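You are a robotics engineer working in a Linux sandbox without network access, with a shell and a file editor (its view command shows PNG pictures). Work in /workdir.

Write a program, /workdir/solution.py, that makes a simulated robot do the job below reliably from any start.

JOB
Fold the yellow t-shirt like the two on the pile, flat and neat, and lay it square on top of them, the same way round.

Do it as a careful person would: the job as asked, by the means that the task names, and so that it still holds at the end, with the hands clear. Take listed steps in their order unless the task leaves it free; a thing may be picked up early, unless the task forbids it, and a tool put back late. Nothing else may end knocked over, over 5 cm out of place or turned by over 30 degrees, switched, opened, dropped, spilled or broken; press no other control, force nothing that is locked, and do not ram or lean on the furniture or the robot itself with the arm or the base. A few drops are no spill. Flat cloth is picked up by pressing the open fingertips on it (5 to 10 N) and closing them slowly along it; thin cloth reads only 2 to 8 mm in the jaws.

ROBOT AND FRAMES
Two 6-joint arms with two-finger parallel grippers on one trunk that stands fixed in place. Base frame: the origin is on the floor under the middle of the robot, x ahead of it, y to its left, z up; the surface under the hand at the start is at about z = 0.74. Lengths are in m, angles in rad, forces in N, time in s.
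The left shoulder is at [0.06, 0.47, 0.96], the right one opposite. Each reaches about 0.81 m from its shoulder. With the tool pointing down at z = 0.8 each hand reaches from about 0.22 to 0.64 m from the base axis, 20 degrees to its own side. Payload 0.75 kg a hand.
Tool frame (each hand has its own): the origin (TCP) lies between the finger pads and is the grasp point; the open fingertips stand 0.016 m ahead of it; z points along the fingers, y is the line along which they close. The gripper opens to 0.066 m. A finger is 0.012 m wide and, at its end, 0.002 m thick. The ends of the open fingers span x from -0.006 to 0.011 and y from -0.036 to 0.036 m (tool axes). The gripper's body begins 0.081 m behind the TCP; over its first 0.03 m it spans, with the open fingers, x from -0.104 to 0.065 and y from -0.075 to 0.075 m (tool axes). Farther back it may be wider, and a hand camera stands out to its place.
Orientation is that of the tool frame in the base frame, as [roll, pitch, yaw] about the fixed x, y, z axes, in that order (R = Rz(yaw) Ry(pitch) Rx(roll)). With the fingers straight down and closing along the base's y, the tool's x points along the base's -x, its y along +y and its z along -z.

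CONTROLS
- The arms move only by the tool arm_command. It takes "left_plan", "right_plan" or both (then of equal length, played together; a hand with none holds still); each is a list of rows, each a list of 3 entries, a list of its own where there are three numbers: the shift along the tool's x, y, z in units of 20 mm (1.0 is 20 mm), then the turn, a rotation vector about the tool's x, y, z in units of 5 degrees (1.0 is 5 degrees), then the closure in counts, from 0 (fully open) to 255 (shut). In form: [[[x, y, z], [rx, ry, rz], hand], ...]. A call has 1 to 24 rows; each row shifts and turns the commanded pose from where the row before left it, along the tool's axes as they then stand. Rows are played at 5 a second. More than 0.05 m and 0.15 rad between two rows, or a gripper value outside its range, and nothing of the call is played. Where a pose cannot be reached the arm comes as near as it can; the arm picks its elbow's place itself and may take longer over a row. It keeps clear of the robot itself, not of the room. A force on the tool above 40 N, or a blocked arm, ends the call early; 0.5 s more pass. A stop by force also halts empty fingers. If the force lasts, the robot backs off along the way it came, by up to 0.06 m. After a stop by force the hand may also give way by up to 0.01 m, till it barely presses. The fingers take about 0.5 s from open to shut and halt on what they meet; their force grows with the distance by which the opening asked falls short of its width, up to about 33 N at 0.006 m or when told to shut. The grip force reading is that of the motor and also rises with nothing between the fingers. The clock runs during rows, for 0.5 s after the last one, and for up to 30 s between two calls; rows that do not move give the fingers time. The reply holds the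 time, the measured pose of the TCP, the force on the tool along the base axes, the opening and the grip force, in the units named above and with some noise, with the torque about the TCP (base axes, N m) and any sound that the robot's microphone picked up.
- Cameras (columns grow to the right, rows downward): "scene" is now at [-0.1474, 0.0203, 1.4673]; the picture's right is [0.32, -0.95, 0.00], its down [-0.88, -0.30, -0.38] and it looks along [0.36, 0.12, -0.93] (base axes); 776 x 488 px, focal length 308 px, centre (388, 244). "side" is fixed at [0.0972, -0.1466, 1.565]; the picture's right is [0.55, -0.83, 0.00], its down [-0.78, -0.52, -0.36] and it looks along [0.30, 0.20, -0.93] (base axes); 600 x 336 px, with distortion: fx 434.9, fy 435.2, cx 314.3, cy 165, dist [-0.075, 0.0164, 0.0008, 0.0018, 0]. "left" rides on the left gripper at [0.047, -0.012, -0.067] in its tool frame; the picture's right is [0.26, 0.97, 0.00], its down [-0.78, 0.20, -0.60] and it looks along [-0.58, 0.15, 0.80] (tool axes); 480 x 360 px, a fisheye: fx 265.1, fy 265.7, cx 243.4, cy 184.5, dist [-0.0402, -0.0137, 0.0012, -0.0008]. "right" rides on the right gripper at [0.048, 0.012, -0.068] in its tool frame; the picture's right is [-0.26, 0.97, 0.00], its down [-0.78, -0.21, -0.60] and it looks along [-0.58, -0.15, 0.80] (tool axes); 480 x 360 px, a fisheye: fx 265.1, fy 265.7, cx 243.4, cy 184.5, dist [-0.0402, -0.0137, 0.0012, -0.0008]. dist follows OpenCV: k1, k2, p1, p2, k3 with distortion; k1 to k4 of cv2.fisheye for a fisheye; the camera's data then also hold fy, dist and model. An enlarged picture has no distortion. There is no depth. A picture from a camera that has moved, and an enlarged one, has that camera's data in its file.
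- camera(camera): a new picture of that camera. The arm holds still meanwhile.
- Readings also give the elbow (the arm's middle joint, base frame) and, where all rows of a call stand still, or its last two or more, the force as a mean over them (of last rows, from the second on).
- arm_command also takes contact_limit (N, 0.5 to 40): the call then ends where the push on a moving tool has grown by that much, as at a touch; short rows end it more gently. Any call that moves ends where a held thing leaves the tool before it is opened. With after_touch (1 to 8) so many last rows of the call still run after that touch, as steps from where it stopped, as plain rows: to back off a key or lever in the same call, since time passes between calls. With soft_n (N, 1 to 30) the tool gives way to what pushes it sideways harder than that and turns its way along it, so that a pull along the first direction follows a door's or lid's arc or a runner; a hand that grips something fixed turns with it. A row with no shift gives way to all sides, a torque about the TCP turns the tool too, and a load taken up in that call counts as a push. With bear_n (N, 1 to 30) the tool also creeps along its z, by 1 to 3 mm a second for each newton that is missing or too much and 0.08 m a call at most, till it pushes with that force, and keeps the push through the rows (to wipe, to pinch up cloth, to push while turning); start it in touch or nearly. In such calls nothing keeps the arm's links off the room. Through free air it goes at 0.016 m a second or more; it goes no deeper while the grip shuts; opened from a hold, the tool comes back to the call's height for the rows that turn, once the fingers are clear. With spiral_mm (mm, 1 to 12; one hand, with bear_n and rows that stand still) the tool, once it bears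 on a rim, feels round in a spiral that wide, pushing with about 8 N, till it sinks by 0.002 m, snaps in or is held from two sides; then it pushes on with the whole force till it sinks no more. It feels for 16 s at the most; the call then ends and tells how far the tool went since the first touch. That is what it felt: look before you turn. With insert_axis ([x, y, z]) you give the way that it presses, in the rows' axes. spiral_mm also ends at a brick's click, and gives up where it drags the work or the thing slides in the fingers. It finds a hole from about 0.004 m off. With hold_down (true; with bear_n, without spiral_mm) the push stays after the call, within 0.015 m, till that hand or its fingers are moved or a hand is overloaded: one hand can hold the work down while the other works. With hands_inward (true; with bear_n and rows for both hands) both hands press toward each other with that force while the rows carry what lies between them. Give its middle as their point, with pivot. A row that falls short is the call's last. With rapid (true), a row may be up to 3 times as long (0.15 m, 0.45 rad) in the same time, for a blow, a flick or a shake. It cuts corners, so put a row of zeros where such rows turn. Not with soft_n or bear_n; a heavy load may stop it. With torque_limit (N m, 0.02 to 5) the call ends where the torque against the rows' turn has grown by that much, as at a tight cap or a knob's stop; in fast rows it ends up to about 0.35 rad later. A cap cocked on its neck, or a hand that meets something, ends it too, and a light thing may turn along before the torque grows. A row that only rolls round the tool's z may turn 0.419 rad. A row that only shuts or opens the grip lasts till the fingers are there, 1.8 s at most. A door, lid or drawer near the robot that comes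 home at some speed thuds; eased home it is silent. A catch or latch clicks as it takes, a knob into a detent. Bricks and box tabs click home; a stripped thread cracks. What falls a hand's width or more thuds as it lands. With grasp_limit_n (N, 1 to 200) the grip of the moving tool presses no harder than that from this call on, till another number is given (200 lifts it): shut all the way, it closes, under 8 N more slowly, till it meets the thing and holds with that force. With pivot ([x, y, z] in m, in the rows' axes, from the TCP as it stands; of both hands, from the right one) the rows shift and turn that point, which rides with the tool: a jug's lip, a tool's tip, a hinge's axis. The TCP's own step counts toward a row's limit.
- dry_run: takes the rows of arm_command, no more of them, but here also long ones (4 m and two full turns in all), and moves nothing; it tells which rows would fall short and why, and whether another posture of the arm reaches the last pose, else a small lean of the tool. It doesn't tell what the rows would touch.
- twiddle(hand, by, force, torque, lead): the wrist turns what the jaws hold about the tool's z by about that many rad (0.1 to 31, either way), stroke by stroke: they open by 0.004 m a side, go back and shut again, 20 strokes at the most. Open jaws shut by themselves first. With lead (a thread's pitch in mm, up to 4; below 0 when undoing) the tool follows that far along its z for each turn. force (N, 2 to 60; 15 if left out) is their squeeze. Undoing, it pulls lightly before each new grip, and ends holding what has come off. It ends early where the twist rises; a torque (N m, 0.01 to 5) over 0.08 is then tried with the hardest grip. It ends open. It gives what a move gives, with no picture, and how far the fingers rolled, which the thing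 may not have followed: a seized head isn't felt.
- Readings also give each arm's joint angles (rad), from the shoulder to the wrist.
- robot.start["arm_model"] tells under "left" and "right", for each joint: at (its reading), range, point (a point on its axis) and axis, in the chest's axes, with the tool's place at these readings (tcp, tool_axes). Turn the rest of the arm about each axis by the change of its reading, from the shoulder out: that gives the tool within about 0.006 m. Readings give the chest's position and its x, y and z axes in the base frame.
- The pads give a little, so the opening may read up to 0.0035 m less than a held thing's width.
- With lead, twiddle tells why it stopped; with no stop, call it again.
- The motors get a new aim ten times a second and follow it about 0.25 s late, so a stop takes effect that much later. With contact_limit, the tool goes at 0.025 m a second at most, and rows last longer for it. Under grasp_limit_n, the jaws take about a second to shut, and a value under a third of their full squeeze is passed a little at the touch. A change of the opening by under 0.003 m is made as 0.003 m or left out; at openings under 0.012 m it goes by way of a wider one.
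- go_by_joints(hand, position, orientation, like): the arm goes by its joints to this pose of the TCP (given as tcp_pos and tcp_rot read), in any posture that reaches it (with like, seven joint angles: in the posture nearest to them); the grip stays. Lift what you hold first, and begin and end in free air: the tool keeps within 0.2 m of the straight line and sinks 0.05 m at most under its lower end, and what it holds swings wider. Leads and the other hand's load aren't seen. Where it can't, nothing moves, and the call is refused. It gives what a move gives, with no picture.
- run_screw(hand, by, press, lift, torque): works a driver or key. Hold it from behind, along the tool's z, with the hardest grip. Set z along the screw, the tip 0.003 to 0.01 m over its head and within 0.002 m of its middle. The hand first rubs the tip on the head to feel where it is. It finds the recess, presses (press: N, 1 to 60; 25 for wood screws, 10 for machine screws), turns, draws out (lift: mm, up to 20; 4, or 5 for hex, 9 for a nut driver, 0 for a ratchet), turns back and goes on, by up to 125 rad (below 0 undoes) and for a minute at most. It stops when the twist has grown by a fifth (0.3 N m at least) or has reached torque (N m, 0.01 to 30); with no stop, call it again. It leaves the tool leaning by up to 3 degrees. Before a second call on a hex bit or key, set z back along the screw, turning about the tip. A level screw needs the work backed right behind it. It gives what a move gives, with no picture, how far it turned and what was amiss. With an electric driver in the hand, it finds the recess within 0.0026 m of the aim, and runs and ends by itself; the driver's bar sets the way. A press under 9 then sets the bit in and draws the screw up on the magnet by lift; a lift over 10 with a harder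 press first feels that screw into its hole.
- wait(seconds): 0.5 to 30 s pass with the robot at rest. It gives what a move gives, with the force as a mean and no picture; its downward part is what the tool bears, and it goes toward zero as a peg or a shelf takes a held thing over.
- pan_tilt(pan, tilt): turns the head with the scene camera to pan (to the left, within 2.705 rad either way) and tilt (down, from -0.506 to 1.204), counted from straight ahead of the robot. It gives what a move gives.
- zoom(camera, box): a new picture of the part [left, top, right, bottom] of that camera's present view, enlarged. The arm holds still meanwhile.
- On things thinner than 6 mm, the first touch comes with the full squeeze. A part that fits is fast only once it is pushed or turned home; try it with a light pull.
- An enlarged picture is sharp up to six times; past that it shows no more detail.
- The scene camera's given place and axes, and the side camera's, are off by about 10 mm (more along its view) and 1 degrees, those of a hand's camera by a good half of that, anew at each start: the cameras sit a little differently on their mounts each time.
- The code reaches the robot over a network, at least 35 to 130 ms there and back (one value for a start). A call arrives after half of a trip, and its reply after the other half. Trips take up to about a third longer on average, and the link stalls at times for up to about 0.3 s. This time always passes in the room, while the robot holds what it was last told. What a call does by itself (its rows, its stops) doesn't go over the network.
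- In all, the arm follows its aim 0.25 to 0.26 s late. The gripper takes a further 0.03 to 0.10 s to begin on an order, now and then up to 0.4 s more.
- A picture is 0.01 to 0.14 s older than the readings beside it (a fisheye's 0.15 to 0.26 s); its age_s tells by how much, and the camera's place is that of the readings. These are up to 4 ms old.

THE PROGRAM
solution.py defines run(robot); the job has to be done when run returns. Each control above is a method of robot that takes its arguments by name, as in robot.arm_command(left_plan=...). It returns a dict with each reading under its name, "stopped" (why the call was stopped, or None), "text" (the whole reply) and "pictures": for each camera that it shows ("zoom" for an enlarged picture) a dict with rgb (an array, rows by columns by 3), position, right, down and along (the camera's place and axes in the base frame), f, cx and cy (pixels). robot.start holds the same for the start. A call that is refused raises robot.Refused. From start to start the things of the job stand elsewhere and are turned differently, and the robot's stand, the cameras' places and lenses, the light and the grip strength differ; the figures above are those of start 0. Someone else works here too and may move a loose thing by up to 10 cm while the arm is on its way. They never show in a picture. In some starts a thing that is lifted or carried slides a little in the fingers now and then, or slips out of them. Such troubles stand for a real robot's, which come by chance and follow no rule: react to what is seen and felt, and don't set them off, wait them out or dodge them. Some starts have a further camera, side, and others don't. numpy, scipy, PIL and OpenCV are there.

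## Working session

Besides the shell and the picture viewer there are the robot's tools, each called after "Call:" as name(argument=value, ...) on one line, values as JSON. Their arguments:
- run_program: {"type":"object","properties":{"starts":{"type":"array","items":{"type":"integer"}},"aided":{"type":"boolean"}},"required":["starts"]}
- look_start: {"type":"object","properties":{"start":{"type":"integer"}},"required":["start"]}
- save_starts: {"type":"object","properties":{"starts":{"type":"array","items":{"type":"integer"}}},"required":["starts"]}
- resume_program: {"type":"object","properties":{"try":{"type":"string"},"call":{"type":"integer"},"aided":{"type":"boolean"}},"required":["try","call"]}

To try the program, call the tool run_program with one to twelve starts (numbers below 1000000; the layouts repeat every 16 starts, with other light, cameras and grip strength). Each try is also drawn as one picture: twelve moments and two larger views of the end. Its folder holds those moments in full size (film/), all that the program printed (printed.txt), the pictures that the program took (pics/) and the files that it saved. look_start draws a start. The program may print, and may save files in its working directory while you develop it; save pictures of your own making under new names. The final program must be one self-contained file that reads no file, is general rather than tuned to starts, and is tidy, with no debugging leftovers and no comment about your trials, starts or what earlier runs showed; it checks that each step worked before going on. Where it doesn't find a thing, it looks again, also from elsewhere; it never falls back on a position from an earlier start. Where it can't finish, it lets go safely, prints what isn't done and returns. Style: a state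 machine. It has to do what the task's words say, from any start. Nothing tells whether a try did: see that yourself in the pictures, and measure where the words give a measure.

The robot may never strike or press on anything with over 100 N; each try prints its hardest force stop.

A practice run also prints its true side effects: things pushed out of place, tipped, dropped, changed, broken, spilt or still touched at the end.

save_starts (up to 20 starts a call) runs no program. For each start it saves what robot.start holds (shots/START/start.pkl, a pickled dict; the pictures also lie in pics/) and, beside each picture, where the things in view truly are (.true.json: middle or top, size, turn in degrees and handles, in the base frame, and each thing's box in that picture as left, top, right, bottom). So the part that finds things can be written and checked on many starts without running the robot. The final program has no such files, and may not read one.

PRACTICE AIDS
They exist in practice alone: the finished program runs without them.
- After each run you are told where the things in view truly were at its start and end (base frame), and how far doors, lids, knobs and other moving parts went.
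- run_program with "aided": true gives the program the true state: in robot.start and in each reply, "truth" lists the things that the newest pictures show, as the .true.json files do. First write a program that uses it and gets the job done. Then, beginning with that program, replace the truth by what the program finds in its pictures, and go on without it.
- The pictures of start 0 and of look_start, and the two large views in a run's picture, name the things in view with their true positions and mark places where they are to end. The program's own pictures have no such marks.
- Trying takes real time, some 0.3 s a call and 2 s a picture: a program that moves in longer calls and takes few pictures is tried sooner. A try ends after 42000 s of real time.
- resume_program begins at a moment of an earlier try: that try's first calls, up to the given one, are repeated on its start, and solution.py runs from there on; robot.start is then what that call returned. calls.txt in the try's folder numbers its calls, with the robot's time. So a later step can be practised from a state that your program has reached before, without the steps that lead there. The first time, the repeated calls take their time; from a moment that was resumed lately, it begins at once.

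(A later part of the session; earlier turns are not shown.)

```bash
cd /workdir; cat dev/src/a_base.py dev/src/b_camera.py
```

```text
"""Spread a crumpled t-shirt, fold it like the shirts on the pile and lay it on top of them.

The shirt is hung from two far ends till it falls open, and laid face up. Both hands then take it
along one of its two long creases and lay it down in a zigzag, which tucks both sides and sleeves
under. This strip is lifted by its middle, so that it hangs folded in half, and laid on the pile.
A pile that not both hands can reach is slid nearer first, and back at the end. Each step starts
from a new picture, and each result is measured before the next step begins.
"""
import itertools
from collections import namedtuple

import cv2
import numpy as np
from scipy import ndimage
from scipy.optimize import least_squares
from scipy.spatial import cKDTree
from scipy.spatial.transform import Rotation
from scipy.stats import siegelslopes

HANDS = ("left", "right")
UP = np.array([0.0, 0.0, 1.0])
TABLE_Z = 0.74
PILE_HEIGHT, PACKET_HEIGHT = 0.04, 0.02

# The robot.
SHOULDER = {"left": np.array([0.06, 0.47, 0.96]), "right": np.array([0.06, -0.47, 0.96])}
UPPER_ARM, FOREARM = 0.3058, 0.300
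LOWEST_UPPER_ARM = np.radians(9.7)
FINGERTIP = np.array([0.002, 0.0, 0.016])       # from the TCP, tool axes
WRIST = np.array([-0.002, 0.0, -0.2157])        # from the fingertip, tool axes
FULL_OPENING = 0.066
DECK_X, DECK_Z = 0.175, 0.84                    # front edge and top of the robot's own deck
STEEPEST_PITCH = 0.8
# Outer points of a hand, from the fingertip in tool axes.
HAND_HULL = np.array([[x, y * side, z] for side in (-1, 1) for x, y, z in (
    (0.018, 0.030, -0.040), (-0.018, 0.030, -0.040), (0.030, 0.045, -0.070), (-0.030, 0.045, -0.070),
    (0.035, 0.075, -0.097), (-0.035, 0.075, -0.097), (0.063, 0.020, -0.076), (0.040, 0.075, -0.130),
    (-0.080, 0.025, -0.100), (-0.125, 0.025, -0.105), (-0.125, 0.025, -0.150), (-0.045, 0.040, -0.216),
    (0.045, 0.040, -0.216))])


class StepFailed(Exception):
    """A step did not work; the state machine lets go and looks again."""


class NotFound(StepFailed):
    """Something is not in view; the state machine looks again from another pose of the head."""


# ---------------------------------------------------------------- geometry

def unit(v):
    v = np.asarray(v, float)
    return v / np.linalg.norm(v)


def heading(angle):
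    return np.array([np.cos(angle), np.sin(angle)])


def angle_of(v):
    return np.arctan2(v[1], v[0])


def left_of(v):
    return np.array([-v[1], v[0]])


def wrap(angle, period=2 * np.pi):
    return (angle + period / 2) % period - period / 2


def at(xy, height):
    """The point that lies so high over a place on the table."""
    return np.array([xy[0], xy[1], TABLE_Z + height])


def depth_in(polygon, points):
    """How far points lie inside a convex polygon (below zero: outside)."""
    edges = np.roll(polygon, -1, axis=0) - polygon
    normals = np.stack([-edges[:, 1], edges[:, 0]], 1) / np.linalg.norm(edges, axis=1)[:, None]
    if (polygon.mean(0) - polygon[0]) @ normals[0] < 0:
        normals = -normals
    return (np.asarray(points)[..., :2] @ normals.T - (polygon * normals).sum(1)).min(-1)


class Frame:
    """Axes on the table: v runs from a garment's collar toward its hem, u across it."""

    def __init__(self, origin, along):
        self.origin = np.asarray(origin, float)
        self.v = unit(along)
        self.u = left_of(self.v)

    def world(self, uv):
        return self.origin + np.asarray(uv, float) @ np.array([self.u, self.v])

    def local(self, xy):
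        return (np.asarray(xy)[..., :2] - self.origin) @ np.array([self.u, self.v]).T


# ---------------------------------------------------------------- reach

def tool_rotation(yaw, pitch=0.0):
    """Fingers down, closing across the heading yaw, and pitched to point along that heading."""
    return Rotation.from_euler("ZY", [yaw, np.pi - pitch])


def azimuth(hand, point):
    return angle_of(np.asarray(point)[:2] - SHOULDER[hand][:2])


def wrist_range(height):
    """How far from the shoulder's axis the wrist gets at a height over the shoulder."""
    straight = np.sqrt(np.maximum((UPPER_ARM + FOREARM - 0.005) ** 2 - height ** 2, 0))
    drop = np.maximum(UPPER_ARM * np.sin(LOWEST_UPPER_ARM) - height, 0)
    bent = UPPER_ARM * np.cos(LOWEST_UPPER_ARM) + np.sqrt(np.maximum(FOREARM ** 2 - drop ** 2, 0))
    return np.minimum(straight, bent)


def reach_margin(hand, tip, rot):
    wrist = tip + rot.apply(WRIST) - SHOULDER[hand]
    return wrist_range(wrist[..., 2]) - np.hypot(wrist[..., 0], wrist[..., 1])


def longest_tilt(height):
    """The tool's tilt that reaches farthest with the hand still clear of the table."""
    return np.interp(height, [0.0, 0.02, 0.06, 0.25], [STEEPEST_PITCH, 0.9, 1.1, 1.5])


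def best_margin(hand, xy, height):
    """The reach to spare at places over the table when the tool tilts as far as it may."""
    tilt = longest_tilt(height)
    wrist_height = TABLE_Z + height - WRIST[2] * np.cos(tilt) - SHOULDER[hand][2]
    limit = wrist_range(wrist_height) - WRIST[2] * np.sin(tilt)
    return limit - np.linalg.norm(np.asarray(xy) - SHOULDER[hand][:2], axis=-1)


def within_reach(hand, tip):
    """A point that lies a little beyond a hand's reach, drawn in toward its shoulder."""
    missing = np.clip(0.003 - best_margin(hand, tip[:2], tip[2] - TABLE_Z), 0.0, 0.03)
    return tip - np.r_[missing * heading(azimuth(hand, tip)), 0.0]


def leaned(hand, tip, rot):
    """The orientation nearest to rot in which the hand reaches tip."""
    if reach_margin(hand, tip, rot) >= 0:
        return rot
    tilt = longest_tilt(tip[2] - TABLE_Z)
    goal = np.r_[heading(azimuth(hand, tip)) * np.sin(tilt), -np.cos(tilt)]
    fingers = rot.apply(UP)
    turn = unit(np.cross(fingers, goal) + 1e-9) * np.arccos(np.clip(fingers @ goal, -1, 1))
    options = Rotation.from_rotvec(np.linspace(0, 1, 41)[:, None] * turn) * rot
    reached = np.flatnonzero(reach_margin(hand, tip, options) >= 0)
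    if not len(reached):
        raise StepFailed(f"the {hand} hand cannot reach {np.round(tip, 3)}")
    return options[int(reached[0])]


def hand_points(tip, rot):
    return tip + rot.apply(HAND_HULL)


def depth_in_deck(points):
    return np.minimum(DECK_X + 0.008 - points[..., 0], DECK_Z + 0.008 - points[..., 2]).max(-1)


def feasible(hand, tip, rot):
    """The orientation nearest to rot in which the hand reaches tip and leans clear of the robot's deck."""
    for lean in np.arange(0, 0.7, 0.03):
        option = leaned(hand, tip, Rotation.from_rotvec([0, lean, 0]) * rot)
        if depth_in_deck(hand_points(tip, option)) < 0:
            return option
    raise StepFailed(f"the {hand} hand would touch the robot's deck")


def hands_gap(first, second):
    """The free distance between two hands, each given as (tip, rot), along the line between them."""
    a, b = hand_points(*first), hand_points(*second)
    line = unit((b.mean(0) - a.mean(0)) * [1, 1, 0])
    return (b @ line).min() - (a @ line).max()


# ---------------------------------------------------------------- arms

Waypoint = namedtuple("Waypoint", "tip rot opening", defaults=(None, None, None))


class Arms:
    """Moves both hands through fingertip waypoints and keeps track of what they were told."""

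    def __init__(self, robot):
        self.robot = robot
        self.reading = robot.start
        self.offset = {hand: np.zeros(3) for hand in HANDS}
        self.aim = {hand: self.measured(hand) for hand in HANDS}

    def shift_readings(self, offsets):
        """Takes into account that the fingertips truly lie beside where they are read."""
        for hand, offset in offsets.items():
            self.offset[hand] = self.offset[hand] + np.r_[offset, 0.0]
            self.aim[hand] = self.aim[hand]._replace(tip=self.aim[hand].tip + np.r_[offset, 0.0])

    def measured(self, hand):
        rot = Rotation.from_euler("xyz", self.reading[f"{hand}_tcp_rot"])
        tip = np.array(self.reading[f"{hand}_tcp_pos"]) + rot.apply(FINGERTIP) + self.offset[hand]
        return Waypoint(tip, rot, self.reading[f"{hand}_opening"])

    def lag(self, hand):
        return self.measured(hand).tip - self.aim[hand].tip

    def height(self, hand):
        return self.measured(hand).tip[2] - TABLE_Z

    def holds(self, hand):
        return self.aim[hand].opening < 0.001 and 0.0006 < self.measured(hand).opening

    def span(self):
        return np.linalg.norm(self.measured("left").tip - self.measured("right").tip)

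    def move(self, routes, speed=0.24):
        """Routes maps hands to equally many waypoints; what a waypoint leaves out is kept."""
        last = {hand: self.aim[hand] for hand in routes}
        steps = []
        for targets in zip(*routes.values()):
            goal = {hand: Waypoint(*(old if new is None else new for old, new in zip(last[hand], target)))
                    for hand, target in zip(routes, targets)}
            steps += self._between(last, goal, speed * 0.2)
            last = goal
        last = {hand: self.aim[hand] for hand in routes}
        rows = []
        for step in steps:
            goal = {}
            for hand, (tip, rot, opening) in step.items():
                tip = within_reach(hand, tip - self.offset[hand])
                goal[hand] = Waypoint(tip + self.offset[hand], feasible(hand, tip, rot), opening)
            rows += self._between(last, goal, 0.0485)
            last = goal
        for first in range(0, len(rows), 24):
            self._play(rows[first:first + 24])

    @staticmethod
    def _between(start, goal, longest):
        turns = {hand: (start[hand].rot.inv() * goal[hand].rot).as_rotvec() for hand in goal}
        count = 1
        for hand, turn in turns.items():
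            way = np.linalg.norm(goal[hand].tip - start[hand].tip)
            angle = np.linalg.norm(turn)
            count = max(count, (way + 0.016 * angle) / 0.0495, way / longest - 1e-6, angle / 0.147)
        count = int(np.ceil(count))
        return [{hand: Waypoint(start[hand].tip + (goal[hand].tip - start[hand].tip) * share,
                                start[hand].rot * Rotation.from_rotvec(turn * share), goal[hand].opening)
                 for hand, turn in turns.items()} for share in np.arange(1, count + 1) / count]

    def _play(self, rows):
        plans = {}
        for hand in rows[0]:
            plan, old = [], self.aim[hand]
            for new in (row[hand] for row in rows):
                shift = new.tip - new.rot.apply(FINGERTIP) - old.tip + old.rot.apply(FINGERTIP)
                closure = np.clip(255 * (1 - new.opening / FULL_OPENING), 0, 255)
                plan.append([(old.rot.inv().apply(shift) / 0.02).tolist(),
                             ((old.rot.inv() * new.rot).as_rotvec() / np.radians(5)).tolist(), int(closure)])
                old = new
            plans[f"{hand}_plan"] = plan
        self.reading = self.robot.arm_command(**plans)
        self.aim.update(rows[-1])
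        log_move(self, rows)  #D
        astray = any(np.linalg.norm(self.lag(hand)) > 0.05 for hand in rows[0])
        if self.reading["stopped"] or "short by" in self.reading["text"] or astray:
            log("   TEXT", [l for l in self.reading["text"].splitlines() if not l.startswith(("left_", "right_", "chest", "head"))])  #D
            for hand in rows[0]:
                reached = self.measured(hand)
                self.aim[hand] = reached if reached.opening > 0.009 else reached._replace(opening=self.aim[hand].opening)
            raise StepFailed(self.reading["stopped"] or "a hand fell short of its way")
# ---------------------------------------------------------------- camera

class View:
    """A picture with its camera, whose place and axes carry the correction found for them."""

    def __init__(self, picture, correction=np.zeros(6)):
        self.picture = picture
        self.rgb = picture["rgb"]
        self.position = np.asarray(picture["position"]) + correction[:3]
        axes = np.array([picture["right"], picture["down"], picture["along"]], float)
        self.axes = Rotation.from_rotvec(correction[3:]).apply(axes)
        self.focal = picture["f"]
        self.centre = np.array([picture["cx"], picture["cy"]])

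    def pixel(self, points):
        seen = (np.asarray(points) - self.position) @ self.axes.T
        return self.centre + self.focal * seen[..., :2] / seen[..., 2:]

    def pixels_per_metre(self, point):
        return self.focal / ((point - self.position) @ self.axes[2])

    def ray(self, pixels):
        return self.axes[2] + (np.asarray(pixels) - self.centre) / self.focal @ self.axes[:2]

    def place(self, pixels, height):
        """Where pixels lie on the level that is so high over the table."""
        ray = self.ray(pixels)
        return self.position[:2] + ray[..., :2] * (TABLE_Z + height - self.position[2]) / ray[..., 2:]

    def sample(self, points):
        """The colours at a grid of points; black where the picture does not reach."""
        pixels = self.pixel(points).astype(np.float32)
        return cv2.remap(self.rgb, pixels[..., 0], pixels[..., 1], cv2.INTER_LINEAR)


class Plan:
    """A picture redrawn as seen from straight above, on one level over the table."""

    def __init__(self, view, centre, half, cell, height=0.005):
        self.view, self.centre, self.cell = view, np.asarray(centre, float), cell
        self.count = int(half / cell)
        steps = (self.count - np.arange(2 * self.count)) * cell
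        self.xy = np.stack(np.meshgrid(centre[0] + steps, centre[1] + steps, indexing="ij"), -1)
        self.rgb = view.sample(np.dstack([self.xy, np.full(self.xy.shape[:2], TABLE_Z + height)]))

    def world(self, pixels):
        return self.centre + (self.count - np.asarray(pixels)[..., ::-1]) * self.cell

    def pixel(self, xy):
        return (self.count - (np.asarray(xy)[..., :2] - self.centre) / self.cell)[..., ::-1]

    def read(self, image, xy):
        column, row = np.moveaxis(self.pixel(xy), -1, 0)
        return ndimage.map_coordinates(image, [row, column], order=1, mode="nearest")

    def fill(self, polygon):
        mask = np.zeros(self.xy.shape[:2], np.uint8)
        return cv2.fillPoly(mask, [np.round(self.pixel(polygon)).astype(np.int32)], 1) > 0


def find_fingertip(view, hand):
    """The pixel of the shut fingers' point, a dark wedge near where the hand is read; or None."""
    cell, reach, radius = 0.0005, 160, 50
    expected = view.pixel(hand.tip)
    ahead = unit(expected - view.pixel(hand.tip - 0.03 * hand.rot.apply(UP)))
    axes = np.array([ahead, left_of(ahead)]) * cell * view.pixels_per_metre(hand.tip)
    grid = np.stack(np.meshgrid(*[np.arange(-reach, reach + 1)] * 2), -1)
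    pixels = (expected + grid @ axes).astype(np.float32)
    patch = cv2.remap(view.rgb, pixels[..., 0], pixels[..., 1], cv2.INTER_LINEAR, borderMode=cv2.BORDER_REPLICATE)
    bright = patch.max(2)
    dark = (bright < 0.55 * np.median(bright[:, reach:])).astype(np.uint8)
    outline = largest_contour(cv2.morphologyEx(dark, cv2.MORPH_OPEN, np.ones((3, 3), np.uint8)))
    if not len(outline):
        return None
    dark = cv2.fillPoly(np.zeros(dark.shape, np.float32), [outline], 1.0)
    x, y = np.meshgrid(*[np.arange(-radius, radius + 1)] * 2)
    distance, bearing = np.hypot(x, y), np.degrees(np.abs(np.arctan2(y, x)))
    inside, around = (distance <= radius) & (bearing > 160), (distance <= radius) & (bearing < 135)
    weights = (inside / inside.sum() - 3 * around / around.sum()) / (0.5 + distance / radius)
    fit = cv2.filter2D(dark, -1, (weights / weights[inside].sum()).astype(np.float32))[radius:-radius, radius:-radius]
    if fit.max() < 0.75:
        return None
    best = max(grid[radius:-radius, radius:-radius][fit >= 0.75], key=lambda place: place[0])
    point = grid[(np.linalg.norm(grid - best, axis=-1) < radius) & (dark > 0)]
    return expected + (point[point[:, 0] >= point[:, 0].max() - 3].mean(0) - [1, 0]) @ axes


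def solve_camera(sightings):
    """The camera's correction and each hand's own offset, from four or more sightings that agree; or None.

    A sighting is (hand, tip, picture, pixel).
    """
    def misfit(x, used):
        errors = []
        for hand, tip, picture, pixel in used:
            view = View(picture, x[:6])
            offset = x[6:8] if hand == "left" else x[8:]
            errors += list((view.pixel(tip + np.r_[offset, 0]) - pixel) / view.pixels_per_metre(tip) / 0.002)
        return np.r_[errors, x[:3] / 0.012, x[3:6] / 0.02, x[6:] / 0.004]

    for count in range(len(sightings), 3, -1):
        fit = min((least_squares(misfit, np.zeros(10), x_scale=0.01, args=(used,))
                   for used in itertools.combinations(sightings, count)), key=lambda fit: fit.cost)
        log("   camera", count, fit.x, f"cost {fit.cost:.1f} worst {np.abs(fit.fun[:-10]).max() * 2:.1f} mm")  #D
        if np.abs(fit.fun[:-10]).max() < 2.5 and fit.cost < 20:
            return fit.x[:6], {"left": fit.x[6:8], "right": fit.x[8:]}
    return None
```

```bash
cd /workdir; cat dev/src/c_scene.py dev/src/d_shirt.py
```

```text
# ---------------------------------------------------------------- what lies on the table

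def colour_logs(rgb, blur=0.8):
    return np.log(cv2.GaussianBlur(rgb.astype(np.float32), (0, 0), blur) + 8).transpose(2, 0, 1)


def disc(radius):
    return cv2.getStructuringElement(cv2.MORPH_ELLIPSE, (2 * int(radius) + 1,) * 2)


def largest_contour(mask):
    contours = cv2.findContours(mask.astype(np.uint8), cv2.RETR_EXTERNAL, cv2.CHAIN_APPROX_NONE)[0]
    return max(contours, key=cv2.contourArea)[:, 0] if contours else np.zeros((0, 2), np.int32)


def area_of(outline):
    return cv2.contourArea(outline.astype(np.float32)) if len(outline) > 2 else 0.0


def find_table(plan):
    """The table top as a convex polygon: the largest bright region without an edge in it."""
    _, green, blue = colour_logs(plan.rgb)
    shade = green + blue
    smooth = np.hypot(cv2.Sobel(shade, -1, 1, 0), cv2.Sobel(shade, -1, 0, 1)) < 0.7
    smooth &= (blue_mask(plan) == 0) & (green > np.percentile(green, 85) - 0.7)
    smooth = cv2.morphologyEx(smooth.astype(np.uint8), cv2.MORPH_OPEN, disc(3))
    labels, count = ndimage.label(smooth & (plan.xy[..., 0] > DECK_X))
    if not count:
        return None
    light = ndimage.sum(np.exp(2 * green), labels, np.arange(1, count + 1))
    top = (labels == light.argmax() + 1) & (green > np.median(green[labels == light.argmax() + 1]) - 0.45)
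    top = cv2.dilate(cv2.morphologyEx(top.astype(np.uint8), cv2.MORPH_OPEN, disc(3)), disc(2))
    hull = cv2.approxPolyDP(cv2.convexHull(largest_contour(top)), 1.0, True)[:, 0]
    table = plan.world(hull)
    return table if area_of(table) > 0.2 else None


def yellow_mask(plan):
    """What is yellower than the table around it, which itself turns yellowish in strong light."""
    red, green, blue = colour_logs(plan.rgb)
    yellow = 2 * green - red - blue
    small = cv2.resize(yellow, None, fx=plan.cell / 0.008, fy=plan.cell / 0.008, interpolation=cv2.INTER_AREA)
    bare = (small < 0.33) & (small > -0.02)
    for _ in range(3):
        weight = cv2.GaussianBlur(bare.astype(np.float32), (0, 0), 5)
        level = cv2.GaussianBlur(small * bare, (0, 0), 5) / (weight + 1e-3)
        bare &= small < level + 0.1
    excess = yellow - cv2.resize(level, yellow.shape[::-1])
    margin = np.where(plan.rgb[..., 1] > 248, 0.17, 0.27)
    return cv2.morphologyEx((excess > margin).astype(np.uint8), cv2.MORPH_OPEN, disc(1))


def blue_mask(plan):
    red, _, blue = colour_logs(plan.rgb)
    return cv2.morphologyEx((blue - red > 0.12).astype(np.uint8), cv2.MORPH_OPEN, disc(1))


def resampled(outline, step=0.003):
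    """A closed outline with evenly spaced points, running counter-clockwise."""
    if cv2.contourArea(outline.astype(np.float32), oriented=True) < 0:
        outline = outline[::-1]
    closed = ndimage.gaussian_filter1d(outline, 1.0, axis=0, mode="wrap")
    closed = np.vstack([closed, closed[:1]])
    run = np.r_[0, np.cumsum(np.linalg.norm(np.diff(closed, axis=0), axis=1))]
    marks = np.arange(0, run[-1], step)
    return np.stack([np.interp(marks, run, column) for column in closed.T], 1)


def outward_normals(outline, span=3):
    tangent = np.roll(outline, -span, axis=0) - np.roll(outline, span, axis=0)
    return np.stack([tangent[:, 1], -tangent[:, 0]], 1) / (np.linalg.norm(tangent, axis=1)[:, None] + 1e-9)


def true_outline(plan, outline, thickness):
    """A thick thing's outline without what its rounded edge hides behind it in a slanted view."""
    normals = outward_normals(outline, 5)
    slant = ((outline - plan.view.position[:2]) * normals).sum(1) / (plan.view.position[2] - TABLE_Z)
    return outline - normals * (thickness / 2 * (np.hypot(1, slant) - 1))[:, None]


class Box:
    """The rectangle that a folded garment fills; its frame lies in the middle."""

    def __init__(self, outline, along):
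        turns = angle_of(along) + np.radians(np.arange(-45, 45, 0.5))
        normals = outward_normals(outline, 6)
        bearings = np.arctan2(normals[:, 1], normals[:, 0])
        votes = np.exp(-(wrap(bearings - turns[:, None], np.pi / 2) / 0.15) ** 2).sum(1)
        frame = Frame(outline.mean(0), heading(turns[votes.argmax()]))
        low, high = np.percentile(frame.local(outline), [6, 94], axis=0)
        self.frame = Frame(frame.world((low + high) / 2), frame.v)
        self.size = high - low
        self.outline = outline

    def corners(self, margin=0.0):
        return self.frame.world(np.array([[-1, -1], [1, -1], [1, 1], [-1, 1]]) * (self.size / 2 + margin))


def find_pile(view, centre, half, cell):
    """The top shirt of the pile; its collar is at the end with cut corners and a seam on top."""
    plan = Plan(view, centre, half, cell, PILE_HEIGHT - PACKET_HEIGHT / 2)
    outline = plan.world(largest_contour(blue_mask(plan)))
    if not 0.022 < area_of(outline) < 0.055:
        return None
    outline = true_outline(plan, resampled(outline), PACKET_HEIGHT)
    box = Box(outline, [1, 0])
    green = colour_logs(plan.rgb, 0.0015 / cell)[1]
    seams = np.abs(cv2.Laplacian(green, -1))
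    inner = plan.fill(box.corners(-0.02))
    gaps = cKDTree(outline).query(box.corners())[0]
    gaps = gaps + np.roll(gaps, -1)
    ends = (box.corners() + np.roll(box.corners(), -1, axis=0)) / 2
    lines = np.array([seams[inner & (np.linalg.norm(plan.xy - end, axis=-1) < 0.055)].mean() for end in ends])
    log("   pile ends", 1000 * gaps, lines / lines.mean())  #D
    return Box(outline, box.frame.origin - ends[(gaps * lines).argmax()])
# ---------------------------------------------------------------- the shirt

# Its pattern, in a Frame whose origin lies between the collar's tips.
HALF_WIDTH, LENGTH, ARMPIT = 0.145, 0.385, 0.16
COLLAR_TIP = 0.047
SHOULDER_END = np.array([0.115, 0.04])
SLEEVE_END = np.array([0.2, 0.13])
UPPER_HALF = np.array([[0.0, 0.004], [COLLAR_TIP, -0.002], [0.06, 0.011], [0.14, 0.048], [0.22, 0.097], [0.182, 0.166]])
SLEEVE_AXIS = 0.5
CREASE, HALF_LENGTH = 0.075, 0.197
HEM_GRIP = 0.127
SIDES = (1, -1)

Match = namedtuple("Match", "frame score")


def pattern_of(halves):
    """Points along the outline with their outward normals, from each side's lines of corners.

    The lines are given as for the side with positive u, and run from the collar toward the hem.
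    """
    points, normals = [], []
    for side, lines in halves.items():
        for line in lines:
            for start, end in zip(line, line[1:]):
                way = np.subtract(end, start)
                count = max(round(np.linalg.norm(way) / 0.008), 1)
                points += [(start + way * (i + 0.5) / count) * [side, 1] for i in range(count)]
                normals += [-left_of(unit(way)) * [side, 1]] * count
    return np.array(points), np.array(normals)


HEM_PATTERN = pattern_of({side: [[(HALF_WIDTH, LENGTH - 0.12), (HALF_WIDTH, LENGTH), (0.0, LENGTH)]] for side in SIDES})
UPPER_PATTERN = pattern_of({side: [UPPER_HALF] for side in SIDES})


def find_print(plan, outline):
    """The blue of the print on the shirt's chest: blue patches that lie within the yellow outline's hull."""
    hull = plan.fill(cv2.convexHull(outline.astype(np.float32))[:, 0])
    inner = cv2.erode(hull.astype(np.uint8), disc(0.006 / plan.cell))
    labels, count = ndimage.label(blue_mask(plan))
    shares = ndimage.mean(inner, labels, np.arange(1, count + 1)) if count else []
    return np.isin(labels, np.flatnonzero(np.asarray(shares) > 0.5) + 1).astype(np.uint8)


def far_fold(plan, frame, side, stations):
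    """The u of a strip's edge on one side at stations along it, from the parts that no arm hides; or None."""
    u, v = np.meshgrid(np.arange(0.0, 0.2, 0.001), np.arange(0.06, LENGTH - 0.01, 0.01))
    places = frame.world(np.dstack([side * u, v]))
    yellow = plan.read(yellow_mask(plan).astype(float), places) > 0.5
    green = plan.read(plan.rgb[..., 1].astype(float), places)
    edge = (yellow * u).max(1)
    beyond = (u > edge[:, None] + 0.004) & (u < edge[:, None] + 0.02)
    seen = (edge > 0) & (np.where(beyond, green, 255).min(1) > 0.45 * np.median(green[:, -20:]))
    if seen.sum() < 8:
        return None
    slope, offset = siegelslopes(edge[seen], v[seen, 0])
    return side * (offset + slope * stations)


class Shirt:
    """The yellow shirt as one picture shows it."""

    def __init__(self, plan):
        self.plan = plan
        yellow = yellow_mask(plan)
        outline = plan.world(largest_contour(yellow))
        if area_of(outline) < 0.005:
            raise NotFound("the yellow shirt is not in view")
        motif = find_print(plan, outline)
        self.shows_print = motif.sum() * plan.cell ** 2 > 1e-4
        self.print_centre = plan.xy[motif > 0].mean(0) if self.shows_print else np.zeros(2)  #D
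        near = cv2.dilate(motif, disc(0.02 / plan.cell))
        outline = plan.world(largest_contour(
            yellow | near & cv2.morphologyEx(yellow | motif, cv2.MORPH_CLOSE, disc(0.02 / plan.cell))))
        self.area = area_of(outline)
        self.mask = plan.fill(outline)
        self.outline = resampled(outline)
        self.centre = plan.xy[self.mask].mean(0)
        self.distance = plan.cell * (ndimage.distance_transform_edt(~self.mask)
                                     - ndimage.distance_transform_edt(self.mask))

    def _fit(self, pattern, poses, slack):
        """For each pose of a pattern, the share of its points that lie on an edge facing their way."""
        v = np.stack([np.cos(poses[:, 2]), np.sin(poses[:, 2])], -1)[:, None]
        u = v[..., ::-1] * [-1, 1]
        points = poses[:, None, :2] + pattern[0][:, :1] * u + pattern[0][:, 1:] * v
        normals = pattern[1][:, :1] * u + pattern[1][:, 1:] * v
        outer, inner = (self.plan.read(self.distance, points + normals * step) for step in (0.003, -0.003))
        misfit = np.hypot((outer + inner) / 2, 2 * np.minimum(outer - inner - 0.003, 0))
        return np.exp(-(misfit / slack) ** 2).mean(1)

    def match(self, pattern):
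        """The frame in which a pattern fits the outline best."""
        middle = pattern[0].mean(0)
        pattern = (pattern[0] - middle, pattern[1])
        normals = outward_normals(self.outline, 8)[::2]
        poses = []
        for point, normal in zip(pattern[0][::3], pattern[1][::3]):
            angles = np.arctan2(normals[:, 1], normals[:, 0]) - angle_of(normal[::-1])
            v = heading(angles).T
            poses.append(np.column_stack([self.outline[::2] - point[0] * v[:, ::-1] * [-1, 1] - point[1] * v, angles]))
        poses = np.vstack(poses)
        steps = np.stack(np.meshgrid(*[np.arange(-2, 3)] * 3), -1).reshape(-1, 3)
        matches = []
        for pose in poses[np.argsort(-self._fit(pattern, poses, 0.012))[:12]]:
            for size in (0.004, 0.002, 0.0007):
                tried = pose + steps * [size, size, 8 * size]
                shares = self._fit(pattern, tried, 0.008)
                pose = tried[shares.argmax()]
            frame = Frame(pose[:2], heading(pose[2]))
            matches.append(Match(Frame(frame.world(-middle), frame.v), shares.max()))
        return max(matches, key=lambda match: match.score)

    def collar(self, axis):
        """The frame between the collar's two tips, near the top of another frame's axis, and how far they stand out."""
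        points = axis.local(self.outline)
        bulge = ((self.outline - (np.roll(self.outline, 6, 0) + np.roll(self.outline, -6, 0)) / 2)
                 * outward_normals(self.outline, 6)).sum(1)
        near = np.flatnonzero((points[:, 1] < points[np.abs(points[:, 0]) < 0.07, 1].min() + 0.03) & (np.abs(points[:, 0]) < 0.1))
        first, second = (a.ravel() for a in np.meshgrid(near, near))
        apart, middle = points[second] - points[first], (points[first] + points[second]) / 2
        fits = (np.abs(apart[:, 0] - 2 * COLLAR_TIP) < 0.017) & (np.abs(apart[:, 1]) < 0.022) & (np.abs(middle[:, 0]) < 0.04)
        scores = fits * np.sqrt(np.maximum(bulge[first], 0) * np.maximum(bulge[second], 0))
        return Match(Frame(axis.world(middle[scores.argmax()]), axis.v), scores.max())

    def side_edge(self, frame, side, low, high):
        """How far out the outline lies on one side, at stations along the shirt."""
        u, v = frame.local(self.outline).T
        return np.array([np.max(side * u[np.abs(v - station) < 0.005], initial=-1.0)
                         for station in np.arange(low, high + 1e-6, 0.01)])

    def end_edge(self, frame, end, u):
        """Where the outline crosses the line u, at the collar's end (-1) or the hem's (1)."""
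        across, v = frame.local(self.outline).T
        return end * np.max(end * v[np.abs(across - u) < 0.003], initial=-1.0)

    def far_ends(self):
        """The two points of a heap that lie farthest apart, the nearer first, each with the way it sticks out.

        On the side away from the camera the outline is that of raised cloth, which truly lies nearer.
        """
        camera = self.plan.view.position
        slant = (self.outline - camera[:2]) / (camera[2] - TABLE_Z)
        facing = (outward_normals(self.outline, 8) * slant).sum(1) / np.linalg.norm(slant, axis=1)
        points = self.outline - slant * (0.028 * np.maximum(facing, 0) ** 1.5)[:, None]
        gaps = np.linalg.norm(points[:, None] - points, axis=-1)
        ends = sorted(np.unravel_index(gaps.argmax(), gaps.shape), key=lambda i: points[i, 0])
        return [(points[i], self.way_out(self.outline[i])) for i in ends]

    def way_out(self, end):
        """The way in which the cloth sticks out at a point of its outline."""
        cloth = self.plan.xy[self.mask]
        return unit(end - cloth[np.linalg.norm(cloth - end, axis=1) < 0.04].mean(0))

    def sleeve_end(self, frame, side):
        """The middle of what lies farthest out along one sleeve."""
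        points = frame.local(self.outline)
        extent = points @ [side * np.cos(SLEEVE_AXIS), np.sin(SLEEVE_AXIS)] - (points[:, 1] > ARMPIT + 0.05)
        extent -= 3 * np.maximum(HALF_WIDTH + 0.01 - side * points[:, 0], 0)
        near = np.linalg.norm(points - points[extent.argmax()], axis=1) < 0.07
        return frame.world(points[near & (extent > extent.max() - 0.008)].mean(0))

    def has_moved(self, plan):
        """Whether a newer picture, with the hands in it, shows yellow cloth where there was none."""
        lit = plan.rgb[..., 1] > 0.45 * np.median(self.plan.rgb[self.mask, 1])
        seen = plan.xy[(yellow_mask(plan) > 0) & lit]
        return (self.plan.read(self.distance, seen) > 0.008).sum() * plan.cell ** 2 > 0.0006
```

```bash
cd /workdir; cat dev/src/e_plan.py dev/src/z_debug.py; for f in x_par x_var x_run x_e build; do echo "### $f"; cat dev/$f.py; done; cat dev/show.sh
```

```text
# ---------------------------------------------------------------- planning

# The hands' way as (v, height) when they lay the shirt open: its body goes down away from the robot,
# then they draw back, which turns the collar out from under it.
LAY_OPEN = [(-0.3, 0.31), (-0.23, 0.25), (0.05, 0.125), (0.03, 0.085), (-0.035, 0.02)]
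# Their way as (u, height) when they hold a crease: out to the other crease, and back over what is laid.
TUCK = [(0.06, 0.33), (0.055, 0.285), (-0.092, 0.148), (-0.062, 0.108), (0.0, 0.05), (0.03, 0.032), (0.048, 0.02)]
TUCK_TURN = 4                                   # the first waypoint after the other crease has formed
# Their way as (v, height) over the pile's middle when they hold the strip by its fold.
STACK = [(-0.115, 0.225), (-0.115, 0.175), (-0.088, 0.148), (0.042, 0.05), (0.072, 0.028)]
CREASE_SPAN, CREASE_MIDDLE = 0.325, 0.208       # distance and middle (v) of the two grips on a crease
CREASE_SLACK, FOLD_SLACK = 0.5, 0.3

# The fingers come down width apart along across, with their middle lead beyond the point meet on
# which they shut. The hand may turn by slack from that; roll lowers the finger on the across side.
Grip = namedtuple("Grip", "meet across width lead slack roll")
Posture = namedtuple("Posture", "cost place rot")


def edge_grip(edge, out, depth):
    """One finger stays on the cloth while the other sweeps the edge up against it."""
    width = depth + 0.018
    return Grip(edge - out * depth, out, width, width / 2, 0.9, 0.1)


def end_grip(end, out, depth):
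    """The fingers come down on both sides of something that sticks out."""
    return Grip(end - out * depth, left_of(out), 0.03 + depth, 0.006, 0.9, 0.0)


def ridge_grip(middle, across, width, slack):
    """Both fingers come down on the cloth and gather it into a ridge."""
    return Grip(middle, across, width, 0.006, slack, 0.0)


def postures_for(hand, grip, pile):
    """The postures in which a hand can make a grip, best first."""
    turn, flip, pitch = (a.ravel() for a in np.meshgrid(
        np.linspace(-grip.slack, grip.slack, 9), [-1, 1], np.arange(0.1, STEEPEST_PITCH + 0.01, 0.1)))
    across = angle_of(grip.across) + turn
    yaw = across + flip * np.pi / 2
    rot = Rotation.from_euler("ZYX", np.column_stack([yaw, np.pi - pitch, -flip * grip.roll]))
    place = grip.meet + grip.lead * heading(across).T
    tip = np.column_stack([place, np.full(len(place), TABLE_Z + grip.width / 2 * np.sin(grip.roll))])
    margin = np.minimum(reach_margin(hand, tip, rot), reach_margin(hand, at(grip.meet, 0.0), rot))
    fingers = [[0, side * grip.width / 2, z] for side in SIDES for z in (0, -0.02)]
    hull = tip[:, None] + np.vstack([HAND_HULL, fingers]) @ rot.as_matrix().transpose(0, 2, 1)
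    in_pile = np.minimum(depth_in(pile.corners(0.012), hull), TABLE_Z + PILE_HEIGHT + 0.008 - hull[..., 2])
    away = np.abs(wrap(yaw - azimuth(hand, grip.meet)))
    cost = (turn / grip.slack) ** 2 + 2 * (pitch - 0.3) ** 2 + 0.3 * away + 40 * np.maximum(0.02 - margin, 0)
    cost += 150 * np.maximum(in_pile.max(1), 0)
    clear = (depth_in_deck(hull) < 0) & (hull[:, :len(HAND_HULL), 2].min(1) > TABLE_Z + 0.008)
    usable = np.flatnonzero((margin > 0.002) & clear & (away < 1.6))
    return [Posture(cost[i], place[i], rot[int(i)]) for i in usable[np.argsort(cost[usable])]]


def cost_of(postures):
    return sum(posture.cost for posture in postures)


def choose_postures(grips, pile):
    """The best postures for grips by one hand or by both; none where they cannot be made."""
    options = [postures_for(hand, grip, pile) for hand, grip in grips.items()]
    for choice in sorted(itertools.product(*options), key=cost_of):
        if len(choice) == 1 or hands_gap(*[(at(p.place, 0.0), p.rot) for p in choice]) > 0.012:
            return dict(zip(grips, choice))
    return {}


def sides_for(along):
    """For each hand, the side of a frame with this direction that lies toward it."""
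    return dict(zip(HANDS, SIDES if along[0] > 0 else SIDES[::-1]))


class Spots:
    """Ways in which a frame could lie on the table, to be rated together."""

    def __init__(self, table, pile, origins, turns):
        self.table, self.pile, self.origin = table, pile, np.atleast_2d(origins)
        self.v = heading(np.atleast_1d(turns)).T
        self.sides = sides_for(self.v.mean(0))
        self.pile_shift = np.zeros(2)
        self.cost = 0.03 * np.abs(wrap(np.atleast_1d(turns), np.pi))

    @classmethod
    def everywhere(cls, table, pile, direction):
        turns = direction + np.radians(np.arange(-50, 51, 5))
        x, y, turn = (a.ravel() for a in np.meshgrid(np.arange(0.2, 0.75, 0.01), np.arange(-0.3, 0.4, 0.01), turns))
        return cls(table, pile, np.column_stack([x, y]), turn)

    def world(self, u, v):
        return self.origin + u * self.v[:, ::-1] * [-1, 1] + v * self.v

    def want(self, margin, enough, weight=1.0):
        """A margin costs a little under enough, and much under zero."""
        self.cost += weight * (np.maximum(enough - margin, 0) + 10 * np.maximum(-margin, 0))

    def on_table(self, u, v, inside=0.0, weight=1.0):
        self.want(depth_in(self.table, self.world(u, v)) - inside, 0.02, weight)

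    def off_pile(self, points):
        corners = self.pile.corners(0.015)
        corners = cv2.convexHull(np.float32(np.vstack([corners, corners + self.pile_shift])))[:, 0]
        self.want(-np.max([depth_in(corners, self.world(u, v)) for u, v in points], 0), 0.02, 2.0)

    def before_deck(self, u, v, room):
        self.want(self.world(u, v)[:, 0] - DECK_X - room, 0.02)

    def in_reach(self, hands, points, weight=1.0):
        """One of the hands is to reach all the points, each given as (u, v, height)."""
        margins = [[best_margin(hand, self.world(u, v), height) for u, v, height in points] for hand in hands]
        self.want(np.min(margins, 1).max(0) - 0.005, 0.04, weight)

    def pinch_margin(self, hand, u, v, turns, slack):
        """The reach to spare for a pinch in which the fingers point within slack of one of these turns from v."""
        way = self.world(u, v) - SHOULDER[hand][:2]
        margins = []
        for turn, pitch in itertools.product(turns, (0.5, STEEPEST_PITCH)):
            yaw = angle_of(self.v.T) + turn
            yaw += np.clip(wrap(angle_of(way.T) - yaw), -slack, slack)
            wrist = way + WRIST[2] * np.sin(pitch) * heading(yaw).T
            height = TABLE_Z - WRIST[2] * np.cos(pitch) - SHOULDER[hand][2]
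            margins.append(wrist_range(height) - np.linalg.norm(wrist, axis=1))
        return np.max(margins, 0) - 0.005

    def best(self):
        index = self.cost.argmin()
        return Frame(self.origin[index], self.v[index])


def laying_margin(frame):
    """The reach that the hands have to spare when they lay the shirt on a pile with this frame."""
    return min(best_margin(hand, frame.world([side * 0.06, v]), PILE_HEIGHT + height) - 0.004
               for hand, side in sides_for(frame.v).items() for v, height in STACK)


def fetching_shift(table, pile):
    """The shortest slide along the pile's cross axis that brings it well within the reach of both hands."""
    if laying_margin(pile.frame) > 0.004:
        return np.zeros(2)
    for enough, way in itertools.product((0.03, 0.01), sorted(np.arange(-0.3, 0.3, 0.005), key=abs)):
        shift = way * pile.frame.u
        on_table = depth_in(table, pile.corners() + shift).min() > -0.02
        if on_table and laying_margin(Frame(pile.frame.origin + shift, pile.frame.v)) > enough:
            return shift
    raise StepFailed("the pile cannot be brought within the reach of both hands")


def strip_spot(table, pile, side, collar_hand, hem_hand):
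    """Where the shirt is to lie with its sides tucked under, its collar away from the robot."""
    spots = Spots.everywhere(table, pile, np.pi)
    spots.pile_shift = fetching_shift(table, pile)
    for edge in SIDES:
        spots.on_table(edge * (CREASE + 0.02), 0.0, 0.005)
        spots.on_table(edge * CREASE, LENGTH, -0.01)
        spots.off_pile([(edge * (CREASE + 0.04), v) for v in np.linspace(0.0, LENGTH, 8)])
        spots.before_deck(edge * CREASE, LENGTH, 0.065)
    for hand, end in ((collar_hand, -1), (hem_hand, 1)):
        v = CREASE_MIDDLE + end * (CREASE_SPAN / 2 + 0.015)
        spots.in_reach([hand], [(side * u, v, height) for u, height in TUCK])
    for hand, edge in spots.sides.items():
        spots.want(spots.pinch_margin(hand, edge * 0.06, HALF_LENGTH, [-edge * np.pi / 2], FOLD_SLACK), 0.03)
        spots.off_pile([(edge * (CREASE + 0.06), HALF_LENGTH)])
    return spots.best(), spots.cost.min()


def hem_spot(table, pile):
    """Where the shirt is to lie, its collar away from the robot, when it is laid down from its hem."""
    spots = Spots.everywhere(table, pile, np.pi)
    for hand, side in spots.sides.items():
        spots.on_table(side * SHOULDER_END[0], SHOULDER_END[1], 0.01)
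        spots.on_table(side * HALF_WIDTH, LENGTH, 0.015)
        spots.off_pile([(side * SLEEVE_END[0], SLEEVE_END[1])]
                       + [(side * u, v) for u in (0.05, HALF_WIDTH) for v in np.linspace(0.05, LENGTH, 7)])
        spots.before_deck(side * CREASE, 0.0, 0.06)
        spots.before_deck(side * HALF_WIDTH, LENGTH, 0.07)
        spots.in_reach([hand], [(side * HEM_GRIP, 0.0, 0.39), (side * HEM_GRIP, LENGTH - 0.025, 0.015)])
    return spots.best()


def opening_spot(table, pile, span):
    """Where two hands, span apart, are to end when they lay the shirt away from the robot."""
    spots = Spots.everywhere(table, pile, 0.0)
    spots.cost += 0.3 * np.abs(spots.origin[:, 0] - 0.53)
    spots.cost += 0.1 * np.abs(spots.origin[:, 1] + 0.1 * np.sign(pile.frame.origin[1]))
    for hand, side in spots.sides.items():
        spots.on_table(side * span / 2, 0.0, 0.01)
        spots.on_table(side * HALF_WIDTH, -0.24, 0.0, 0.3)
        spots.off_pile([(side * (span / 2 + 0.04), 0.0)]
                       + [(side * u, v) for u in (0.05, HALF_WIDTH) for v in np.linspace(-0.26, 0.03, 6)])
        spots.before_deck(side * HALF_WIDTH, -0.29, 0.02)
        spots.in_reach([hand], [(side * span / 2, 0.0, 0.02), (side * span / 2, -0.31, 0.3)])
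    creases = [np.min([spots.pinch_margin(hand, side * CREASE, v, [0.0], CREASE_SLACK) for hand, v in zip(hands, (0.055, -0.17))], 0)
               for side, hands in itertools.product(SIDES, (HANDS, HANDS[::-1]))]
    spots.want(np.max(creases, 0) - 0.01, 0.03)
    return spots.best()
import time as _time, os as _os, pickle as _pickle
np.set_printoptions(precision=3, suppress=True, linewidth=200)
_t0 = _time.time(); _logf = open('log.txt', 'a'); _shots = []
def log(*a): print(*a, file=_logf, flush=True)
def log_move(arms, rows):
    r = arms.reading
    log(f"  . t={r['time_s']} real={_time.time()-_t0:.0f} n={len(rows)}", *[f"{h[0]}:{arms.measured(h).tip} lag{np.round(arms.lag(h)*1000).astype(int)} F{np.round(r[h+'_ft_force']).astype(int)} o={r[h+'_opening']*1000:.1f}" for h in rows[0]])
def log_truth(reply, tag=''):
    t = [x for x in reply.get('truth') or [] if 'own_corners' in x]
    if 'PILES' in globals(): log('   piles', [(x['name'][:8], x['centre'], x.get('yaw')) for x in reply.get('truth') or [] if 'own_corners' not in x])
    if t: log('   truth', tag, t[0]['own_corners'], t[0]['neck'], 'open', t[0]['lies_open'], 'top', t[0]['top_z'], 'corners', [c[:2] for c in t[0]['corners']])
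    b = [x for x in reply.get('truth') or [] if 'blue' in x['name']]
    if t and b and np.linalg.norm(np.subtract(t[0]['centre'], b[0]['centre'])) < 0.09:
        f = Frame(b[0]['centre'][:2], -heading(np.radians(b[0]['yaw'] + 90)))
        log('   TRUE on pile: corners', (1000 * f.local(t[0]['corners'])).round().tolist(), 'centre', (1000 * f.local(t[0]['centre'])).round(), 'neck', (1000 * f.local(t[0]['neck'])).round(), 'own', (1000 * f.local(t[0]['own_corners'])).round().tolist(), 'top', t[0]['top_z'], 'pile', b[0]['centre'], b[0]['yaw'])
def keep(rgb, tag='', S=390):
    im = np.ascontiguousarray(rgb[:, :, ::-1]); cv2.imwrite(f'v{len(_shots):02d}_{tag.split(" ")[0]}.jpg', im); k = min(S/im.shape[1], S/im.shape[0])
    im = cv2.resize(im, None, fx=k, fy=k, interpolation=cv2.INTER_AREA)[:S, :S]
    o = np.zeros((S, S, 3), np.uint8); o[:im.shape[0], :im.shape[1]] = im
    cv2.putText(o, f"{len(_shots)} {tag}", (3, 14), 0, .48, (255, 0, 0), 2); _shots.append(o)
    t = _shots + [o*0]*(-len(_shots) % 4)
    cv2.imwrite('mont0.jpg', np.vstack([np.hstack(t[i:i+4]) for i in range(0, len(t), 4)]))
def dump(name, obj): _pickle.dump(obj, open(name + '.pkl', 'wb'))
def start_no():
    import re; return int(re.search(r'start(\d+)', _os.getcwd()).group(1))
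class Counted:
    def __init__(s, r, n=0): s.r = r; s.start = r.start; s.n = n; s.last = r.start; s.Refused = getattr(r, 'Refused', Exception)
    def __getattr__(s, k):
        def f(**kw):
            out = getattr(s.r, k)(**kw); s.n += 1; s.last = out; return out
        return f
def show(m, tag=None):
    P = m.shirt.plan; im = P.rgb.copy()
    if m.pile: cv2.polylines(im, [np.round(P.pixel(m.pile.corners())).astype(np.int32)], True, (255, 0, 0), 1)
    keep(im, tag or m.state_name); log_truth(m.robot.last, 'look')
def checkpoint(m, state):
    m.state_name = state.__name__; n = getattr(m.robot, 'n', 0)
    log(f"STATE {state.__name__} call={n} t={m.arms.reading['time_s']} real={_time.time()-_t0:.0f}")
    def plain(x):
        if isinstance(x, Waypoint): return ('Waypoint', tuple(x))
        if isinstance(x, (Frame, Box, Shirt, Plan, View, Arms)): return (type(x).__name__, {k: plain(v) for k, v in vars(x).items() if k not in ('robot', 'xy')})
        if isinstance(x, dict): return {k: plain(v) for k, v in x.items()}
        return x
    dump(f'ck{n:03d}', {k: plain(v.__name__ if k == 'lookout' else v) for k, v in vars(m).items() if k not in ('robot', 'head_poses', 'first')})
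def restore(m, path):
    def rich(x):
        if isinstance(x, tuple) and len(x) == 2 and isinstance(x[0], str):
            if x[0] == 'Waypoint': return Waypoint(*x[1])
            o = object.__new__(globals()[x[0]]); vars(o).update(rich(x[1]))
            if x[0] == 'Plan':
                st = (o.count - np.arange(2*o.count))*o.cell; o.xy = np.stack(np.meshgrid(o.centre[0]+st, o.centre[1]+st, indexing='ij'), -1)
            return o
        if isinstance(x, dict): return {k: rich(v) for k, v in x.items()}
        return x
    vars(m).update(rich(_pickle.load(open(path, 'rb')))); m.arms.robot = m.robot
    if isinstance(getattr(m, 'lookout', 0), str): m.lookout = getattr(m, m.lookout)
    return getattr(m, m.state_name, None)

class Still:
    """answers moves with the present reading, to rebuild the commanded pose after a resume"""
    def __init__(s, r): s.r = r
    def arm_command(s, **k): return s.r
def resumed(robot, run, n, ck=None):
    c = Counted(robot, n); m = Folder(c) if 'left_tcp_pos' in robot.start else None
    if m is None: c.start = c.wait(seconds=.5); m = Folder(c)
    reading = c.start; state = restore(m, f'/workdir/runs/{run}/ck{(n if ck is None else ck):03d}.pkl'); m.arms.reading = reading
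    return m, state
def go(m, state, stop=(), limit=60):
    global checkpoint
    plain, t0 = checkpoint, m.arms.reading['time_s']
    def checkpoint(m, state):
        plain(m, state)
        if state.__name__ in stop or m.arms.reading['time_s'] > t0 + limit: raise KeyboardInterrupt
    m.first = state
    try: m.run()
    except KeyboardInterrupt: pass
    except Exception:
        import traceback; log(traceback.format_exc())

def log_packet(m):
    f = m.pile.frame; S = m.shirt
    log("   packet edges L", (1000 * S.side_edge(f, -1, -0.07, 0.07)[::2]).round(), "R", (1000 * S.side_edge(f, 1, -0.07, 0.07)[::2]).round(), "ends", [[round(1000 * S.end_edge(f, e, u)) for u in (-.06, 0, .06)] for e in (-1, 1)], "print", (1000 * f.local(S.print_centre)).round())
def variant():
    k = int(open('/workdir/tmp/cnt').read()); open('/workdir/tmp/cnt', 'w').write(str(k + 1)); log('VARIANT', k); return k
### x_par
SIDE_DEPTH=.021; WIDTH_TOLERANCE=.014; STRIP_LIMITS=(.055,.095)
### x_var
LIMIT=75; PILES=True
VARIANTS={}
### x_run
_checkpoint=checkpoint
def checkpoint(m,state):
    _checkpoint(m,state)
    t=m.arms.reading['time_s']
    if t>LIMIT and state.__name__ in ('open_heap','hang_by_sleeves','hang_by_hem','hang_by_crease') or t>LIMIT+70: raise KeyboardInterrupt
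def run(robot):
    globals().update(VARIANTS.get(start_no(),{}))
    try: Folder(Counted(robot)).run()
    except BaseException:
        import traceback; log(traceback.format_exc()[-900:])
### x_e
def run(robot):
    m,s=resumed(robot,'020_start45',16); k=variant()
    try:
        spot=opening_spot(m.table,m.pile,SLEEVE_SPAN); A=m.arms; L,R=A.aim['left'].tip,A.aim['right'].tip
        if k==0:
            A.move({'left':[Waypoint(at(L,.12)),Waypoint(at((L+R)/2+[0,.08,0],.27))]})
        if k==1:
            A.move({'right':[Waypoint(at(R,.12)),Waypoint(at((L+R)/2-[0,.08,0],.27))]})
        if k==2:
            A.move({'left':[Waypoint(at(L+[.02,.06,0],.03))],'right':[Waypoint(at(R+[0,-.06,0],.03))]},.12)
        keep(m.zoom_on((L+R)[:2]/2,.25,.1).rgb,'first')
        m.carry(spot,.3 if k==2 else .24,[(-.25,.3)])
        m.carry(spot,.34,[(-.25,.34)]); m.see_hanging()
    except Exception:
        import traceback; log(traceback.format_exc())
### build
"""build.py final | dev [extra.py]  -> solution.py ;  lib -> dev/sol.py"""
import sys,glob,re
mode=sys.argv[1]
parts=[open(f).read() for f in sorted(glob.glob('/workdir/dev/src/[a-y]*.py'))]
src='\n\n'.join(parts)
if mode=='final':
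    src=''.join(l for l in src.splitlines(True) if not l.rstrip().endswith('#D'))
else:
    src+='\n\n'+open('/workdir/dev/src/z_debug.py').read()
    for f in sys.argv[2:]: src+='\n\n'+open(f).read()
compile(src,'solution.py','exec')
open('/workdir/dev/sol.py' if mode=='lib' else '/workdir/solution.py','w').write(src)
#!/bin/bash
# show.sh RUN : short logs of all its starts
for d in /workdir/runs/$1_*; do echo "=== ${d##*/}"; grep -v "^  \. " $d/log.txt | grep -v "pinch left\|pinch right\|truth look\|  option\|  spot" | sed 's/ real=[0-9]*//; s/^STATE /|/; s/  */ /g' | cut -c1-300 | tr '\n' ' ' | sed 's/|assess/\n|assess/g; s/|check_/\n|check_/g; s/|stretch/\n|stretch/g'; echo; done
```

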